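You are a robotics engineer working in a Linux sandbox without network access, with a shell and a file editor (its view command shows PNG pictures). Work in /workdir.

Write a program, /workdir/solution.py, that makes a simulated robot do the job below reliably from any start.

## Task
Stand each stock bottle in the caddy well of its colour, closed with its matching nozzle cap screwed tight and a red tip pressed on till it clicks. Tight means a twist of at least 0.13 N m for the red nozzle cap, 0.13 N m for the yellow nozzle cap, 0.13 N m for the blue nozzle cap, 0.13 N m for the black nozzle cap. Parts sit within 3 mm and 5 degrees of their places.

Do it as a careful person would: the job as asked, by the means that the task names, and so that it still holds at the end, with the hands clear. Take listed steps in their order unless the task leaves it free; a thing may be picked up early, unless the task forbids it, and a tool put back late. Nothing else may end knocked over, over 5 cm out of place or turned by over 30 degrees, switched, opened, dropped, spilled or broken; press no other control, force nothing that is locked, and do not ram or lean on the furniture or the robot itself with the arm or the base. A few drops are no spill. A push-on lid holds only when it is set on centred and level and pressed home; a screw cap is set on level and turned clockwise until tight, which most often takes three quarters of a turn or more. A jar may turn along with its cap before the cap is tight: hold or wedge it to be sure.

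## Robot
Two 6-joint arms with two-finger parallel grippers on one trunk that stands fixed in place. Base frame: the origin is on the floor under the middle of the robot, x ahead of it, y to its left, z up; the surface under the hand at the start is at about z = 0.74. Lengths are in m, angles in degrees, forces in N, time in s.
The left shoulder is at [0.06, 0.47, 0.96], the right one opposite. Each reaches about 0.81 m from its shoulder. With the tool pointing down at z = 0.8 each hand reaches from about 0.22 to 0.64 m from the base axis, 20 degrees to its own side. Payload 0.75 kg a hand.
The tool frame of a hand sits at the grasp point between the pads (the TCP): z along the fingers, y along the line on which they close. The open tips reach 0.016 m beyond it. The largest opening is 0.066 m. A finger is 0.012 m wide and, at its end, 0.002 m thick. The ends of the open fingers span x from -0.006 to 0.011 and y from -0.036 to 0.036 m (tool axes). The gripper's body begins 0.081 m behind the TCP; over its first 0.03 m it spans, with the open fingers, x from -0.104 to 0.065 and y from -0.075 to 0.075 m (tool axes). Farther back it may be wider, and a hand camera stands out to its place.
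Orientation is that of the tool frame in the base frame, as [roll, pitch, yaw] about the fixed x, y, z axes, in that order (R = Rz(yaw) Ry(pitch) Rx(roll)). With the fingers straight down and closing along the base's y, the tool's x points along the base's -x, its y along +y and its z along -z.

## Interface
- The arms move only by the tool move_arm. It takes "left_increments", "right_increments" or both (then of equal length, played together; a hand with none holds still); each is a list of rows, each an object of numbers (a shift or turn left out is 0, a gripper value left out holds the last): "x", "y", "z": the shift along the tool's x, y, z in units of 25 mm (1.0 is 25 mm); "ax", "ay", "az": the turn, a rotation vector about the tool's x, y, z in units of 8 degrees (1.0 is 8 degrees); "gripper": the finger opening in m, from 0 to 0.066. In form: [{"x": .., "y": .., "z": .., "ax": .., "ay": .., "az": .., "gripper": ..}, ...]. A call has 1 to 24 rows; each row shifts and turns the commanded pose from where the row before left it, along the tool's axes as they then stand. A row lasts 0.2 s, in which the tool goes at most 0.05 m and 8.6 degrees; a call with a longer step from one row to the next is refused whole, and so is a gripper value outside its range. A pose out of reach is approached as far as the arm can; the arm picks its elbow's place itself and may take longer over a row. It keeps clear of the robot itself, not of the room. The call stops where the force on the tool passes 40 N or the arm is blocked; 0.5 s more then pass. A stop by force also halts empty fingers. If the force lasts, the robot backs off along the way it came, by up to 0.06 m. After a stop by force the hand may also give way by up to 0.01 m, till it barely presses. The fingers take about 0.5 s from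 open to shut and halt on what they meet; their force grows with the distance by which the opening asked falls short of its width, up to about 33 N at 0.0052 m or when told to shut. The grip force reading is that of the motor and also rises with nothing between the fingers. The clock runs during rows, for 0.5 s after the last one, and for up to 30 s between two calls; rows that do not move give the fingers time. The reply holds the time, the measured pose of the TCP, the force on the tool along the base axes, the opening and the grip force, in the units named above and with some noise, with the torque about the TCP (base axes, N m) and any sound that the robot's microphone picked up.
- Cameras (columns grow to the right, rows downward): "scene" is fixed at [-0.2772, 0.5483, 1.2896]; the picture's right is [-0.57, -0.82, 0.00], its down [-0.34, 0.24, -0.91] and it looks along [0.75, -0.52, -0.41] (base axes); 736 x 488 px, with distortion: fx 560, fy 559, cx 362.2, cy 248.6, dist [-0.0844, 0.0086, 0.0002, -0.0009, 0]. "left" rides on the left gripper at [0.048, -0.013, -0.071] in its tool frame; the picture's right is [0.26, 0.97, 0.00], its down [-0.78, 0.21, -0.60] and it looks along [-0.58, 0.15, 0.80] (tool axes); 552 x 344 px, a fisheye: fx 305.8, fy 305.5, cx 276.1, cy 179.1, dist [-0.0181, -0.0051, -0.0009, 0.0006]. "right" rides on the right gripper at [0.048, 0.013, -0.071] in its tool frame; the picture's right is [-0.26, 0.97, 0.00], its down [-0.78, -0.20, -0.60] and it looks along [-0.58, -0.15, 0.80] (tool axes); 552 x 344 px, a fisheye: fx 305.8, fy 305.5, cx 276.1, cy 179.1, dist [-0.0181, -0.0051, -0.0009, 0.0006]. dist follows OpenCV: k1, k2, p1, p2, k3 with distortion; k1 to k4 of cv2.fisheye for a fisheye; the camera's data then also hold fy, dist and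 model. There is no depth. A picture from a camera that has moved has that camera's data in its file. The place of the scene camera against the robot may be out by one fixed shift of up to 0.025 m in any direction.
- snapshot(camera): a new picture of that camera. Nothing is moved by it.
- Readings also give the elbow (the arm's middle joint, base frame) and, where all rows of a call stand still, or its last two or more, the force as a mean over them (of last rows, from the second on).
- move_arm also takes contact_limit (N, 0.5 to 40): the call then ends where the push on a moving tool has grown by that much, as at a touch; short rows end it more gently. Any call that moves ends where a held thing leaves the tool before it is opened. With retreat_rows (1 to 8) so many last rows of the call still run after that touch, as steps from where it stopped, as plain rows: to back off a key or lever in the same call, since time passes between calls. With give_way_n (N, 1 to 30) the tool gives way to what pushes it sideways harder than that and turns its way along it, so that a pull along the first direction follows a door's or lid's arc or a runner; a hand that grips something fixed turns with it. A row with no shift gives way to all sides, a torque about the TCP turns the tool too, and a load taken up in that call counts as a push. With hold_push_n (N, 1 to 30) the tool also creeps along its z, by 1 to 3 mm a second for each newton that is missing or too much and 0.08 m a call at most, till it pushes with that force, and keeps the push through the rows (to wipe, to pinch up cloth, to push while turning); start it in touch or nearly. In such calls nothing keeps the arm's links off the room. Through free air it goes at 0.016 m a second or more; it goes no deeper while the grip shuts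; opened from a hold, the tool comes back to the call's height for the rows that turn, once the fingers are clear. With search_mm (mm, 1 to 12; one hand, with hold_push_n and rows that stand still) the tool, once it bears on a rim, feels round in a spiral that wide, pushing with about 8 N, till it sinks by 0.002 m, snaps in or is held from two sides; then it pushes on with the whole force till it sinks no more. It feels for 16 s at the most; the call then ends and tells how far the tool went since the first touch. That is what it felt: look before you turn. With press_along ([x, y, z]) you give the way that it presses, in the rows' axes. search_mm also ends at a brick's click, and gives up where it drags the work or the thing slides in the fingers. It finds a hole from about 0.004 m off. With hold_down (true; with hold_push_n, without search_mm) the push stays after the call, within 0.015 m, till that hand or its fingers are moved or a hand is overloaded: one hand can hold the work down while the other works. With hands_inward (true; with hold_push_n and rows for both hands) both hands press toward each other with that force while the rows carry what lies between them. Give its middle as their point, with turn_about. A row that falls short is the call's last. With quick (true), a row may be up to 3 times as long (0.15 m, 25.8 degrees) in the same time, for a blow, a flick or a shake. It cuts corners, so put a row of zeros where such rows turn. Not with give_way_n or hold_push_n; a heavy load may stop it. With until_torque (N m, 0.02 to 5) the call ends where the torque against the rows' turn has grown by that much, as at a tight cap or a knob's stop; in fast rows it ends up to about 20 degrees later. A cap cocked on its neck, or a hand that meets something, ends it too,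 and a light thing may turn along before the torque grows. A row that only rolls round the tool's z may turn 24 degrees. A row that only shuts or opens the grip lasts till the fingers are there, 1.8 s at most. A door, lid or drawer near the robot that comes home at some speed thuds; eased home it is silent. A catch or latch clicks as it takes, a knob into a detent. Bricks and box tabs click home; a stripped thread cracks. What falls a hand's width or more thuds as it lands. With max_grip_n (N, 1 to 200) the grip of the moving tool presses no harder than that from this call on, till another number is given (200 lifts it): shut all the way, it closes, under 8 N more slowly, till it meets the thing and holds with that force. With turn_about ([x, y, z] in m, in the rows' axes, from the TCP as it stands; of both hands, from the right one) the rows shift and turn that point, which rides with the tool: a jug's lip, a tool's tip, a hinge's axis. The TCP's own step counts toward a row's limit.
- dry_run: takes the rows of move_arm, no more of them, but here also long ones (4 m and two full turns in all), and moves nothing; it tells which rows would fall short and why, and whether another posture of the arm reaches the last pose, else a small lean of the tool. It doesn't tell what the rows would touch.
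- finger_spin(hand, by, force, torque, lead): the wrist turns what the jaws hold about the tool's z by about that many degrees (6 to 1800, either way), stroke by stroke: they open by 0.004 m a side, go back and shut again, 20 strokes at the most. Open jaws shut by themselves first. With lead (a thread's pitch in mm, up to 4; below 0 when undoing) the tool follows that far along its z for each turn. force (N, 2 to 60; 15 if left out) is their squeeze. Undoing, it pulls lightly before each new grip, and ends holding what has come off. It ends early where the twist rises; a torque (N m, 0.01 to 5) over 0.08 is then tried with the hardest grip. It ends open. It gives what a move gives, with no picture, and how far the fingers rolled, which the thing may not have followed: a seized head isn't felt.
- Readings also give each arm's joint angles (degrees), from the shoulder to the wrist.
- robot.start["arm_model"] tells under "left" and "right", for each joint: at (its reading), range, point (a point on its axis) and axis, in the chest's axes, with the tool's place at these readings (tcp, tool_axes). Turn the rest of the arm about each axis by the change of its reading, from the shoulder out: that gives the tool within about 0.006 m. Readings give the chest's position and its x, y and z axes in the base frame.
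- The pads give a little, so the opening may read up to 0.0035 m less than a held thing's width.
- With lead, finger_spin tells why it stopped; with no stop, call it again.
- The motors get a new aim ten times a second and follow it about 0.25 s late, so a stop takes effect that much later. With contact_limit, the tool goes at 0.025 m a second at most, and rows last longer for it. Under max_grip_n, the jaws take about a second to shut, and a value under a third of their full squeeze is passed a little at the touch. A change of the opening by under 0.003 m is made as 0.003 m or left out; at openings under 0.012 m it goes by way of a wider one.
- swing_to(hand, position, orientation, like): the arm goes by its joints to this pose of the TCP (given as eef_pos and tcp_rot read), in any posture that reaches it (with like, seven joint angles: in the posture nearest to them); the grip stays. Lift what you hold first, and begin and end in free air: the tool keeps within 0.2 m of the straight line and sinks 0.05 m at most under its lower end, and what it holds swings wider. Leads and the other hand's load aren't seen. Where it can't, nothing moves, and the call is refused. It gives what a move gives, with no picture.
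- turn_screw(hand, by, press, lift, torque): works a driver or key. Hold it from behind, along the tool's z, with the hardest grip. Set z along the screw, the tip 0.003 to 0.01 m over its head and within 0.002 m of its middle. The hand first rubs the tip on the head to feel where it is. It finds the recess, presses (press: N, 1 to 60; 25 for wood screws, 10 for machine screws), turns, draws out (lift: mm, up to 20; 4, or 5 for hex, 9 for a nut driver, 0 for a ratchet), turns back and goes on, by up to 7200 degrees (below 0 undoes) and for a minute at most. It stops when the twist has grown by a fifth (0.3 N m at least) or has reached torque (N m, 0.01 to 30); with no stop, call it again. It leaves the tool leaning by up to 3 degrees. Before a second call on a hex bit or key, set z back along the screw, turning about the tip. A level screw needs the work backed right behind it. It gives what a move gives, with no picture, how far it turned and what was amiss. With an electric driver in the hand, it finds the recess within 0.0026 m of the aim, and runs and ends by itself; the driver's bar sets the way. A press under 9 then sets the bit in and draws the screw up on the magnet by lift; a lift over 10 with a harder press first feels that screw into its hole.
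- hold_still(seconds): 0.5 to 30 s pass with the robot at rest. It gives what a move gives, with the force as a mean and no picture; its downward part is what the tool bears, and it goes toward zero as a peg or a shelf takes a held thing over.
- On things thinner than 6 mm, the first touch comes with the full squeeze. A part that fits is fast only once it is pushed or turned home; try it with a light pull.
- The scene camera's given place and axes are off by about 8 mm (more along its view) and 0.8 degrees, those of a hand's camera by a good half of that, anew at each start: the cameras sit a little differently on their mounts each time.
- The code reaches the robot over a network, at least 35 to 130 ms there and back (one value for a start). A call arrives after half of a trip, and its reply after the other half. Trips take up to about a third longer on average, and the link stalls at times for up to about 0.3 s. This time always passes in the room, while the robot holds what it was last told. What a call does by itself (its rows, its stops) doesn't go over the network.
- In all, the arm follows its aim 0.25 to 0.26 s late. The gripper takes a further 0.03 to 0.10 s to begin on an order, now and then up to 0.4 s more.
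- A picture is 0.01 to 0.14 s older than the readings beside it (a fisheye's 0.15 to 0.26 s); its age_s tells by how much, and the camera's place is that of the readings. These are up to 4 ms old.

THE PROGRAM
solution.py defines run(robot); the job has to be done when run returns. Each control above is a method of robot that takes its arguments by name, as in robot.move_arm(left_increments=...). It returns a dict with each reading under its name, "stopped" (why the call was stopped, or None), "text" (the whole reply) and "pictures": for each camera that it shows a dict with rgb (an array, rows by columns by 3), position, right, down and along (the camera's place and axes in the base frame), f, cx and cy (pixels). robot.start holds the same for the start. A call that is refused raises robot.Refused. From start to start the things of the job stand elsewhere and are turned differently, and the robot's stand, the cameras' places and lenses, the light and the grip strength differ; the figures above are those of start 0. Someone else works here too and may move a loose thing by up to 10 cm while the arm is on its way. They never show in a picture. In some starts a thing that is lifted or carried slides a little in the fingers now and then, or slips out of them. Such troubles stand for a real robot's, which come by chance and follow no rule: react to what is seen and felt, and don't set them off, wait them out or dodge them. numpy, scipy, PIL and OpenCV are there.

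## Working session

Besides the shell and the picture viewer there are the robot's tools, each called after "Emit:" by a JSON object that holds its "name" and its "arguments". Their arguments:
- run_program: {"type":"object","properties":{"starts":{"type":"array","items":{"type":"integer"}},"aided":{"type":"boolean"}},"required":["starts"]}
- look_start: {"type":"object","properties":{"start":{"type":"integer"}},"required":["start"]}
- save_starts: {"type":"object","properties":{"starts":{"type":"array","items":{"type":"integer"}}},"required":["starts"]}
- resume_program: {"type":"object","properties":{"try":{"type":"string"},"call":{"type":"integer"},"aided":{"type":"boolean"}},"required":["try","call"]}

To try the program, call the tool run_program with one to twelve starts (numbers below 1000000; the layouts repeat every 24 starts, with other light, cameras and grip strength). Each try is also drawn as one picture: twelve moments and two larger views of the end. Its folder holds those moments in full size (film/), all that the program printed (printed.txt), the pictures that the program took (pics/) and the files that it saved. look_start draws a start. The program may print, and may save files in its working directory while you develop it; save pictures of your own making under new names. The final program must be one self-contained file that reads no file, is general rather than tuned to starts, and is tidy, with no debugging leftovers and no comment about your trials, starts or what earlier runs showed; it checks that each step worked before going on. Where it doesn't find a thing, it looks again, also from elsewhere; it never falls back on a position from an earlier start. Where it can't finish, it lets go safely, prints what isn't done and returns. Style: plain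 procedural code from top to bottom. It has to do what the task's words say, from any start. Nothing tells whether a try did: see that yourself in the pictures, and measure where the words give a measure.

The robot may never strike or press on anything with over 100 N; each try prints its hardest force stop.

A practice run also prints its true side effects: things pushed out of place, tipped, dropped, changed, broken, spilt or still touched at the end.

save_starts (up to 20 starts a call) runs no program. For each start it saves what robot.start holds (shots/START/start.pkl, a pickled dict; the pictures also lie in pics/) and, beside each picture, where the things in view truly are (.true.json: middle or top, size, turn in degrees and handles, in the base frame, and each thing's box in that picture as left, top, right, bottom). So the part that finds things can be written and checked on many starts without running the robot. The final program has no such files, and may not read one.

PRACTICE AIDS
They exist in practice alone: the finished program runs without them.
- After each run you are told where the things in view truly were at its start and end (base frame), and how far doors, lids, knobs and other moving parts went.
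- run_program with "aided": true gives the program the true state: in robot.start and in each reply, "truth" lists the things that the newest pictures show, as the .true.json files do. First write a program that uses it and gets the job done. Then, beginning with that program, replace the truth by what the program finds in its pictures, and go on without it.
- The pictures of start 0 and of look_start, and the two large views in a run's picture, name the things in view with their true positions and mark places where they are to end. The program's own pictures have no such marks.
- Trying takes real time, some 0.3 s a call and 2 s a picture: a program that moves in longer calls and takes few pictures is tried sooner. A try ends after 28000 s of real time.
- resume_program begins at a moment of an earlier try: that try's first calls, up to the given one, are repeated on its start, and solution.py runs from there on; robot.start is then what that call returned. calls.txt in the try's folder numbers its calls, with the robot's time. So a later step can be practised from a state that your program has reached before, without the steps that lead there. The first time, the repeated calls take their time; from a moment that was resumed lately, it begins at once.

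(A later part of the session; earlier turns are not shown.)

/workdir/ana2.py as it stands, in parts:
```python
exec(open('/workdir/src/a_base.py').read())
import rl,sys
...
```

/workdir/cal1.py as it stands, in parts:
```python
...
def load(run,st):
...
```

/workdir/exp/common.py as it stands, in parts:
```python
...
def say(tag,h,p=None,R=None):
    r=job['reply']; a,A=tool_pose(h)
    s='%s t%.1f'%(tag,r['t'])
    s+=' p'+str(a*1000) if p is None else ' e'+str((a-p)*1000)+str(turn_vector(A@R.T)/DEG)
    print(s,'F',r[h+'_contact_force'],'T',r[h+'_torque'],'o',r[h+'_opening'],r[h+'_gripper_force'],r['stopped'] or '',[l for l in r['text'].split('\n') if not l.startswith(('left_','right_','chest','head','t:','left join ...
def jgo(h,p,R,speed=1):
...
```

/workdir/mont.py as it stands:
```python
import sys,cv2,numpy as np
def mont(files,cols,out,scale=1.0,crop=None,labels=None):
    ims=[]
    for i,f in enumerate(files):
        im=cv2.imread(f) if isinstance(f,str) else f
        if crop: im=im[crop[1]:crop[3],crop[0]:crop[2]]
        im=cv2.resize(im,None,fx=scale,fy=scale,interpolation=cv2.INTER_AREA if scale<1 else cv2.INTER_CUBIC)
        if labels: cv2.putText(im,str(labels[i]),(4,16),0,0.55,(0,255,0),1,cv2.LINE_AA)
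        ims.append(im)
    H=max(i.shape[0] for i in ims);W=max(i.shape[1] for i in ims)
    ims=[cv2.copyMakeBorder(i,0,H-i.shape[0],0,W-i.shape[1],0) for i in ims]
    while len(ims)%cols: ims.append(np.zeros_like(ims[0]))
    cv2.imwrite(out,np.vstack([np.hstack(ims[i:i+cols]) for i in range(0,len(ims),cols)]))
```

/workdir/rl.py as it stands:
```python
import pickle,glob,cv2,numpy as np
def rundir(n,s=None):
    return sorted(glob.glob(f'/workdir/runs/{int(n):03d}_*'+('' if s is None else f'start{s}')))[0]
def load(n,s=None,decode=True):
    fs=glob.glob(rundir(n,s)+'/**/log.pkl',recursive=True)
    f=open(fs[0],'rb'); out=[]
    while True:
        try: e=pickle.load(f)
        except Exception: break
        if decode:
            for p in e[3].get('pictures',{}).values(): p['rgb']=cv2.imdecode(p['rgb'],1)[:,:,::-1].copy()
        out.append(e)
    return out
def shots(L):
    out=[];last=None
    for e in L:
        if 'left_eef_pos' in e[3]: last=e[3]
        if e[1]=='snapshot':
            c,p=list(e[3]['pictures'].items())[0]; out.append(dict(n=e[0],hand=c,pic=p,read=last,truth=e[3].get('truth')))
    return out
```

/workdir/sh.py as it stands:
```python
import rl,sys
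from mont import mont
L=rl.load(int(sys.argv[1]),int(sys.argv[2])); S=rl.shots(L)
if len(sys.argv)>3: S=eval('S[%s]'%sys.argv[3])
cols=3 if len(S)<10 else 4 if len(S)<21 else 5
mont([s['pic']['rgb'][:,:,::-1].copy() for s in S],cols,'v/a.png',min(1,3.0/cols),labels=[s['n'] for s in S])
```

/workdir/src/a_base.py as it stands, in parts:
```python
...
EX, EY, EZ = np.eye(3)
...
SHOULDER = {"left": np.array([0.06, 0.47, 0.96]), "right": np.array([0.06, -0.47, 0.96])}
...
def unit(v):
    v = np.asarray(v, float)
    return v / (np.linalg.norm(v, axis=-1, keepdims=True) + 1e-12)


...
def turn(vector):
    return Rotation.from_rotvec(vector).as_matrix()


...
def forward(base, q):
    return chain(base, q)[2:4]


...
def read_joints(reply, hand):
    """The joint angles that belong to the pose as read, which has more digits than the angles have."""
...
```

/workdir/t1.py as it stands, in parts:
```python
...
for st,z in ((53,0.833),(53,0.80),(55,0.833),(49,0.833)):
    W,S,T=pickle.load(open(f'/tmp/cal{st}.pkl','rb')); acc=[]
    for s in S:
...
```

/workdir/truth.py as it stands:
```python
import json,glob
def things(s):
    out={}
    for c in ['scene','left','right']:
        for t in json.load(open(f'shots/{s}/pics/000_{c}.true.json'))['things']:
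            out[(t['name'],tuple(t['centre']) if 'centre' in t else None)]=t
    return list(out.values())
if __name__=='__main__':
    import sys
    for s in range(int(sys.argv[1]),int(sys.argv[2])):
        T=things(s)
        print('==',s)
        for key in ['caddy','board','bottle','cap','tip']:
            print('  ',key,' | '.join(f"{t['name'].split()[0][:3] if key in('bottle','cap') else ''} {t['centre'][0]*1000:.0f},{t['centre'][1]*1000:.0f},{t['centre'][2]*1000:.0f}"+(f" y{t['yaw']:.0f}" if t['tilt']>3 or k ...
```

View /workdir/v/a.png

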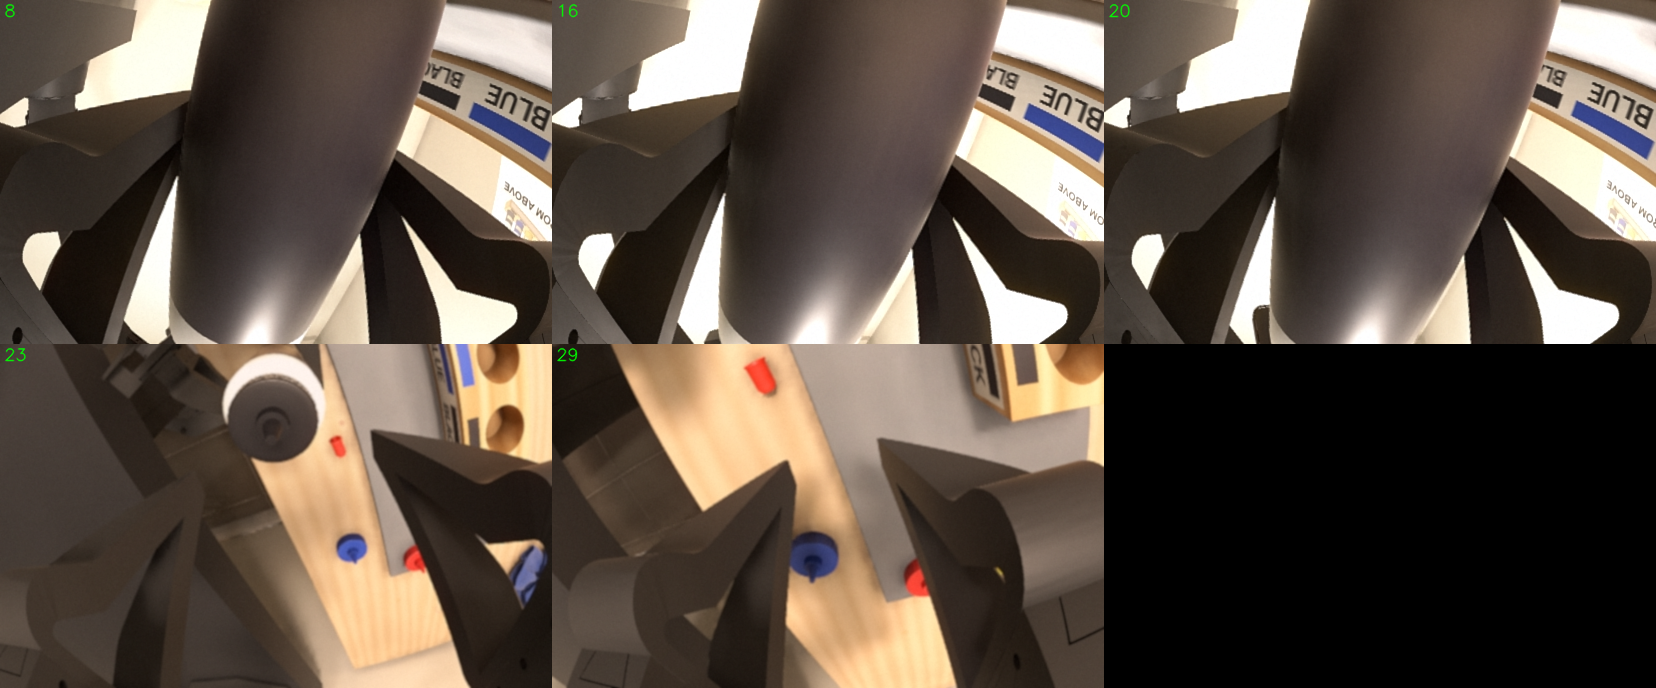

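```bash
cd /workdir
cat > dev.py <<'E'
import pickle,sys,rl
from mont import mont
exec(open('/workdir/src/a_base.py').read())
np.set_printoptions(linewidth=200,suppress=True,precision=2)
def project(s,X):
    Y=(X-s['at'])@s['axes']; L=s['lens']; k=L['dist']
    r=np.hypot(Y[...,0],Y[...,1])+1e-12; t=np.arctan2(r,Y[...,2]); t2=t*t
    m=t*(1+t2*(k[0]+t2*(k[1]+t2*(k[2]+t2*k[3]))))/r
    return np.stack([L['cx']+L['f']*m*Y[...,0],L['cy']+L['fy']*m*Y[...,1]],-1)
def calshots(run,st):
    W,S0,_=pickle.load(open(f'/tmp/cal{st}.pkl','rb')); out={}
    for e in rl.shots(rl.load(run,st)):
        h=e['hand']
        if h=='scene': continue
        s0=[s for s in S0 if s['hand']==h][0]; th=W[h]; q=read_joints(e['read'],h)+th[:6]; p,R=forward(SHOULDER[h]+th[12:15],q)
        out[e['n']]=dict(hand=h,lens=e['pic'],rgb=e['pic']['rgb'],at=p+R@(s0['mc']+th[6:9]),axes=R@turn(th[9:12])@s0['mR'],truth=e['truth'],tool=(p,R),width=e['read'][h+'_opening'])
    return out
def meridian(s,c,ax,z0,z1,r,res,grid=0.005,gam=0.7):
    side=unit(np.cross(ax,s['at']-c)); zs=np.arange(z1,z0,-res); rs=np.arange(-r,r,res)
    X=c+zs[:,None,None]*ax+rs[None,:,None]*side
    im=cv2.remap(s['rgb'],project(s,X).astype(np.float32),None,cv2.INTER_CUBIC)[:,:,::-1]; im=(255*(im/255.)**gam).astype(np.uint8).copy()
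    for z in np.arange(np.ceil(z0/grid),z1/grid)*grid:
        i=int(round((z1-z)/res)); im[i:i+1,::5]=(0,200,0); cv2.putText(im,'%d'%round(z*1000),(0,i),0,.4,(0,120,0))
    for x in np.arange(np.ceil(-r/grid),r/grid)*grid: i=int(round((x+r)/res)); im[::5,i:i+1]=(0,200,0) if abs(x)>1e-6 else (255,0,0)
    return im
E
python3 - <<'E'
from dev import *
S=calshots(8,53)
a=meridian(S[50],np.array([.311,-.031,.74]),EZ,0.10,0.205,0.035,0.00013)
b=meridian(S[58],np.array([.313,-.032,.74]),EZ,0.10,0.205,0.035,0.00013)
S=calshots(11,53); n=min(S); print(S[n]['at'],n)
c=meridian(S[n],np.array([.311,-.031,.74]),EZ,-0.01,0.095,0.035,0.00013)
mont([a,b,c],3,'v/a.png')
E
```

```text
[0.27 0.09 0.79] 3
```

View /workdir/v/a.png

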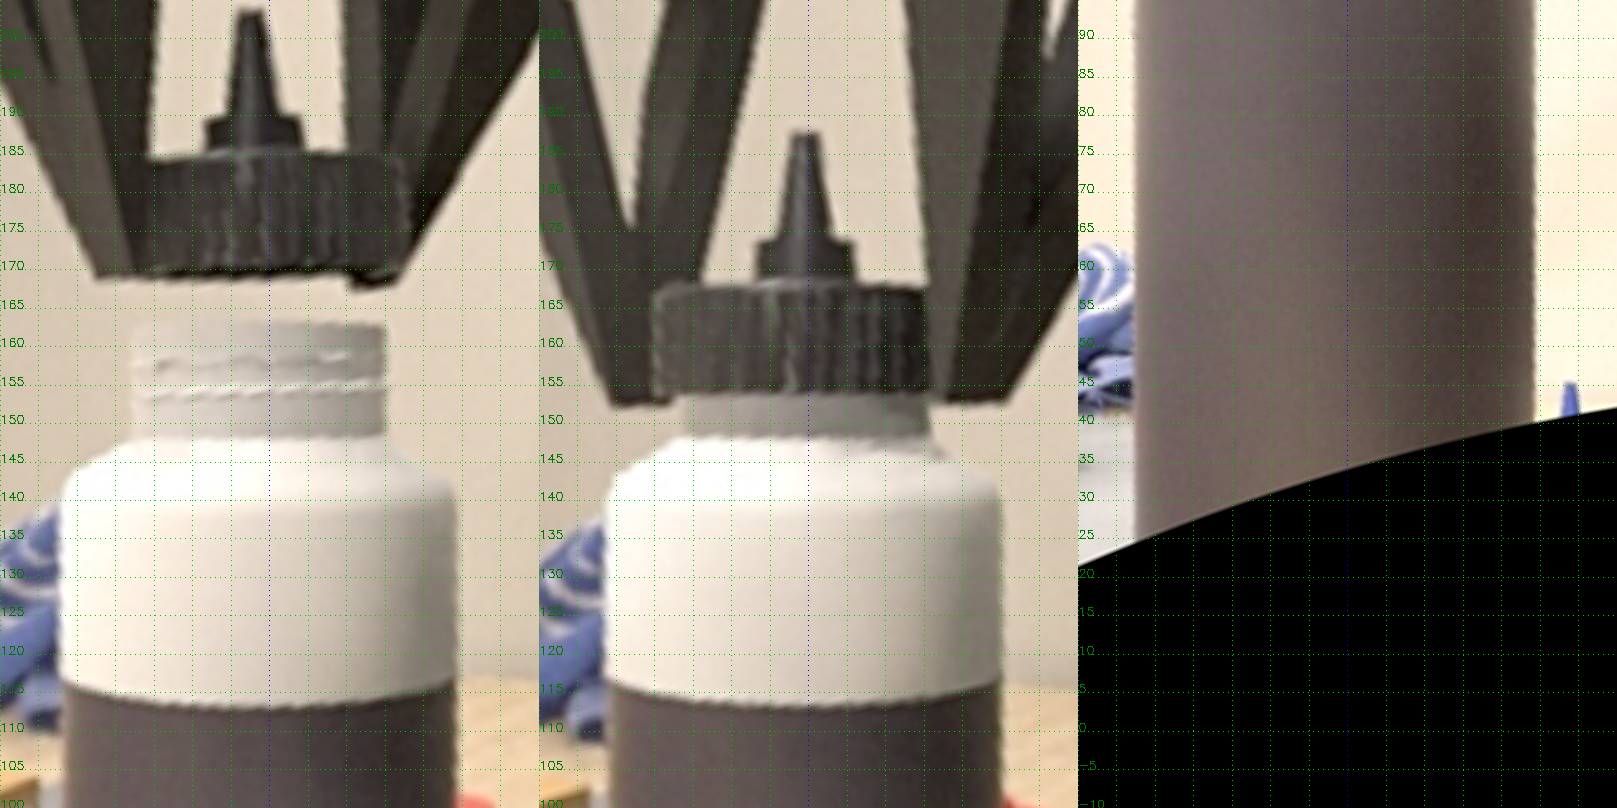

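```bash
cd /workdir; cat > fing.py <<'E'
from dev import *
from scipy.optimize import least_squares
V=pickle.load(open('/tmp/fingers.pkl','rb'))
# vertices: x, d (outwards from the inner face), z
def verts(p):
    xa,xb,zt,t,d0, X1,D1,X2,D2,X3,D3=p
    zb=-0.04
    return np.array([[xa,d0,zt],[xb,d0,zt],[xa,t,zt],[xb,t,zt],[X1,D1,zb],[X2,D2,zb],[X3,D3,zb],[X3+X1-X2,D2,zb]])
EDG=[(0,1),(0,2),(1,3),(2,3),(0,4),(2,5),(1,6),(3,7)]
def sample(img,U):
    U=np.asarray(U,np.float32); return cv2.remap(img,U.reshape(-1,U.shape[-2],2),None,cv2.INTER_LINEAR).reshape(U.shape[:-1])
def pts(cam,o,sg,P,e,f):
    X=P[e[0]]+f[:,None]*(P[e[1]]-P[e[0]]); X=X*[1,sg,1]+[0,sg*o/2,0]; return X
def silh(cam,o,sg,P):
    Q=P*[1,sg,1]+[0,sg*o/2,0]-cam['at']; out=[]
    for e in EDG:
        n=unit(np.cross(Q[e[0]],Q[e[1]])); s=unit(Q)@n
        if s.max()<2e-3 or s.min()>-2e-3: out.append((e,np.sign(-s.sum())))
    return out
p=np.array([.009,-.003,.016,.002,0,.025,.001,.023,.02,-.019,.001])
dm=np.zeros((12,3))
for reach in (10,6,4,3,2):
    M=[]; P=verts(p)
    for vi,(cam,o,m,st,h) in enumerate(V):
        m=cv2.GaussianBlur(m,(0,0),0.7); c2=dict(cam,at=cam['at']+dm[vi//3])
        for sg in (1,-1):
            for e,side in silh(c2,o,sg,P):
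                f=np.linspace(.03,.9,20) if e[1]>3 else np.linspace(.25,.75,3)
                X=pts(cam,o,sg,P,e,f); U=project(c2,X); t=unit(project(c2,pts(cam,o,sg,P,e,f+.001))-U); N=t[:,::-1]*[-1,1]*side
                st_=np.arange(-reach-1,reach+1.01,.25); pr=sample(m,U[:,None]+N[:,None]*st_[None,:,None]); g=pr[:,4:]-pr[:,:-4]; i=g.argmax(1)
                ok=(g.max(1)>15)&(U[:,0]>15)&(U[:,0]<537)&(U[:,1]<330)&(i>0)&(i<g.shape[1]-1)
                if ok.any(): M.append((vi,sg,e,f[ok],(U+N*st_[2:-2][i][:,None])[ok],N[ok]))
    def res(x):
        P=verts(x[:11]/1000); d=x[11:].reshape(12,3)/1000
        return np.concatenate([np.sum((project(dict(V[vi][0],at=V[vi][0]['at']+d[vi//3]),pts(None,V[vi][1],sg,P,e,f))-U)*N,1) for vi,sg,e,f,U,N in M]+[x[11:]*1.0,(x[:11]-p*1000)*.05])
    r=least_squares(res,np.r_[p,dm.ravel()]*1000,loss='cauchy',f_scale=max(.5,reach/4),max_nfev=8); p=r.x[:11]/1000; dm=r.x[11:].reshape(12,3)/1000
    print(p*1000,np.median(np.abs(r.fun)),len(r.fun),flush=True)
print(dm.T*1000)
ims=[]
for vi in (0,1,2,3,4,5):
    cam,o,m,st,h=V[vi]; c2=dict(cam,at=cam['at']+dm[vi//3]); im=cv2.cvtColor((255*(m/255)**.5).astype(np.uint8),8); P=verts(p)
    for sg in(1,-1):
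        for e,_ in silh(c2,o,sg,P): cv2.polylines(im,[np.round(project(c2,pts(cam,o,sg,P,e,np.linspace(0,1,20)))*16).astype(np.int32)],False,(0,255,0),1,cv2.LINE_AA,4)
    ims.append(im)
mont(ims,3,'v/a.png')
E
time python3 fing.py
```

```text
[  8.07  -1.72  16.38   2.05   0.24  24.51   1.84  21.07  22.72 -18.51   4.22] 0.5153544507060956 2974
[  8.32  -1.57  15.75   1.66  -0.02  15.05   2.05  19.5   26.13 -21.32   5.43] 0.3100725555761813 3192
[  8.4   -1.49  15.75   1.63  -0.04  10.53   3.48  19.35  26.55 -21.44   5.52] 0.2883107584331055 3085
[  8.31  -1.58  15.78   1.65  -0.02   5.95   4.12  19.27  26.62 -21.5    5.52] 0.2692764582429499 3151
[  8.31  -1.56  15.72   1.64  -0.04   9.98   4.61  19.21  26.7  -21.47   5.51] 0.26810944520926755 3131
[[-0.1   0.2  -0.15  0.24 -0.12 -0.32 -0.05  0.11 -0.06 -0.02  0.07  0.1 ]
 [-0.46 -0.51 -0.22 -0.2  -0.19  0.01 -0.48 -0.38 -0.11 -0.46 -0.64  0.03]
 [-0.42  0.17  0.14  0.07  0.05  0.59 -0.54 -0.19 -0.1   0.17 -0.55  0.27]]
real	0m9.742s
user	0m12.307s
sys	0m0.124s
```

View /workdir/v/a.png

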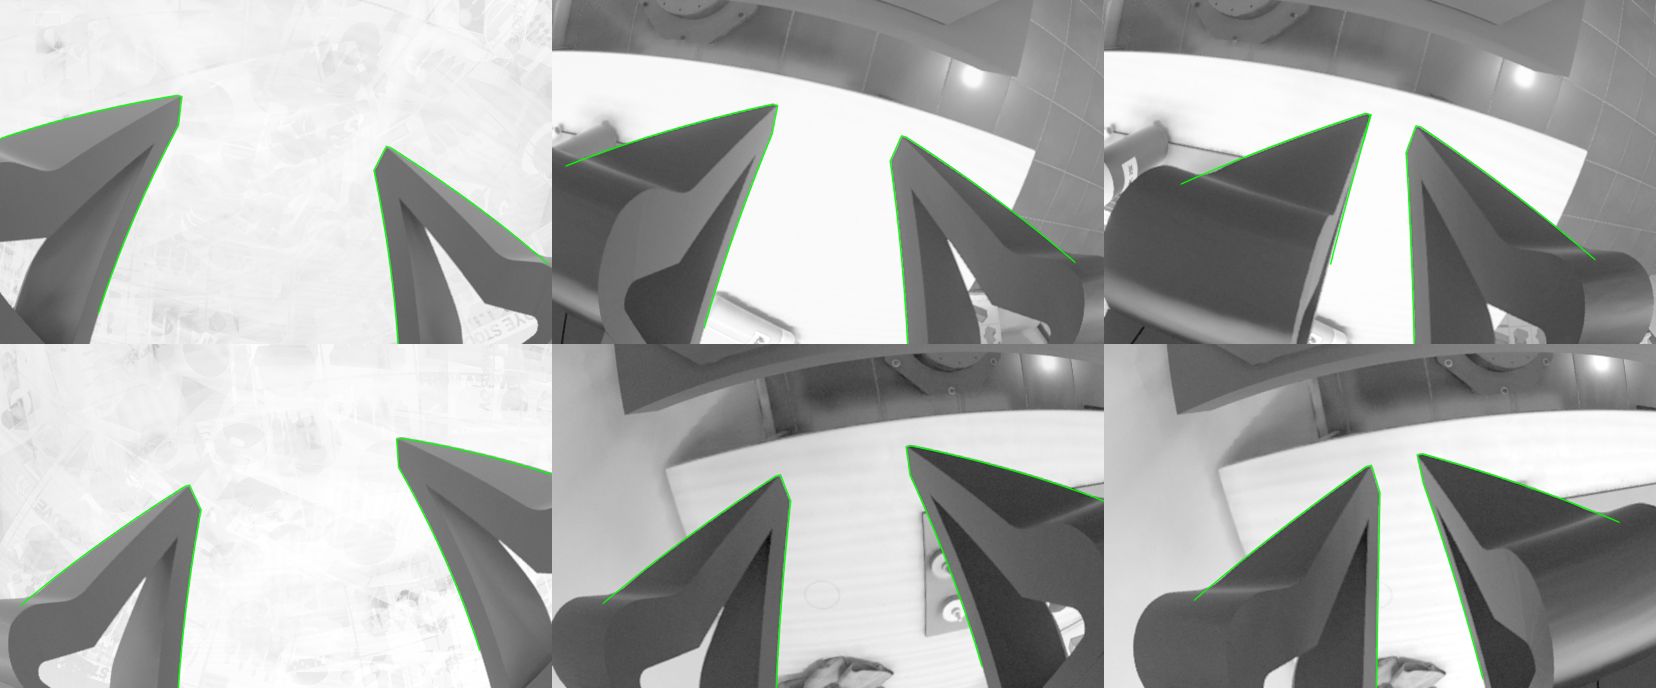

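```bash
cd /workdir
python3 - <<'E'
from dev import *
from truth import things
ims=[]
S=calshots(12,53); ims.append(S[29]['rgb'][0:70,175:245])
S=calshots(8,53); ims.append(S[15]['rgb'][35:105,95:165])
S={s['n']:s['pic']['rgb'] for s in rl.shots(rl.load(6,51))}
ims+= [S[35][137:207,280:350],S[38][148:218,230:300]]
mont([i[:,:,::-1].copy() for i in ims],4,'v/a.png',6)
for s in range(24):
    T={t['name']:t for t in things(s)}
    if 'stock leaflet' in T:
        l=T['stock leaflet'];b=T['grey work board']; print(s,(np.array(l['centre'])-b['centre'])[:2]*1000,l['yaw'],[k for k in T if not any(w in k for w in('bottle','nozzle','board','leaflet'))],end='; ')
E
```

```text
1 [278.  35.] -89.0 ['blue tie-dyed t-shirt']; 3 [288.  99.] -97.0 []; 5 [277.  56.] -84.0 []; 6 [292. -22.] -94.0 ['blue tie-dyed t-shirt']; 8 [272. -41.] -96.0 []; 13 [256. -20.] -89.0 []; 15 [294. -24.] -92.0 ['blue tie-dyed t-shirt']; 16 [246.  98.] -93.0 []; 20 [289.  15.] -71.0 []; 21 [287.  12.] -89.0 []; 23 [274. -51.] -99.0 []; 
```

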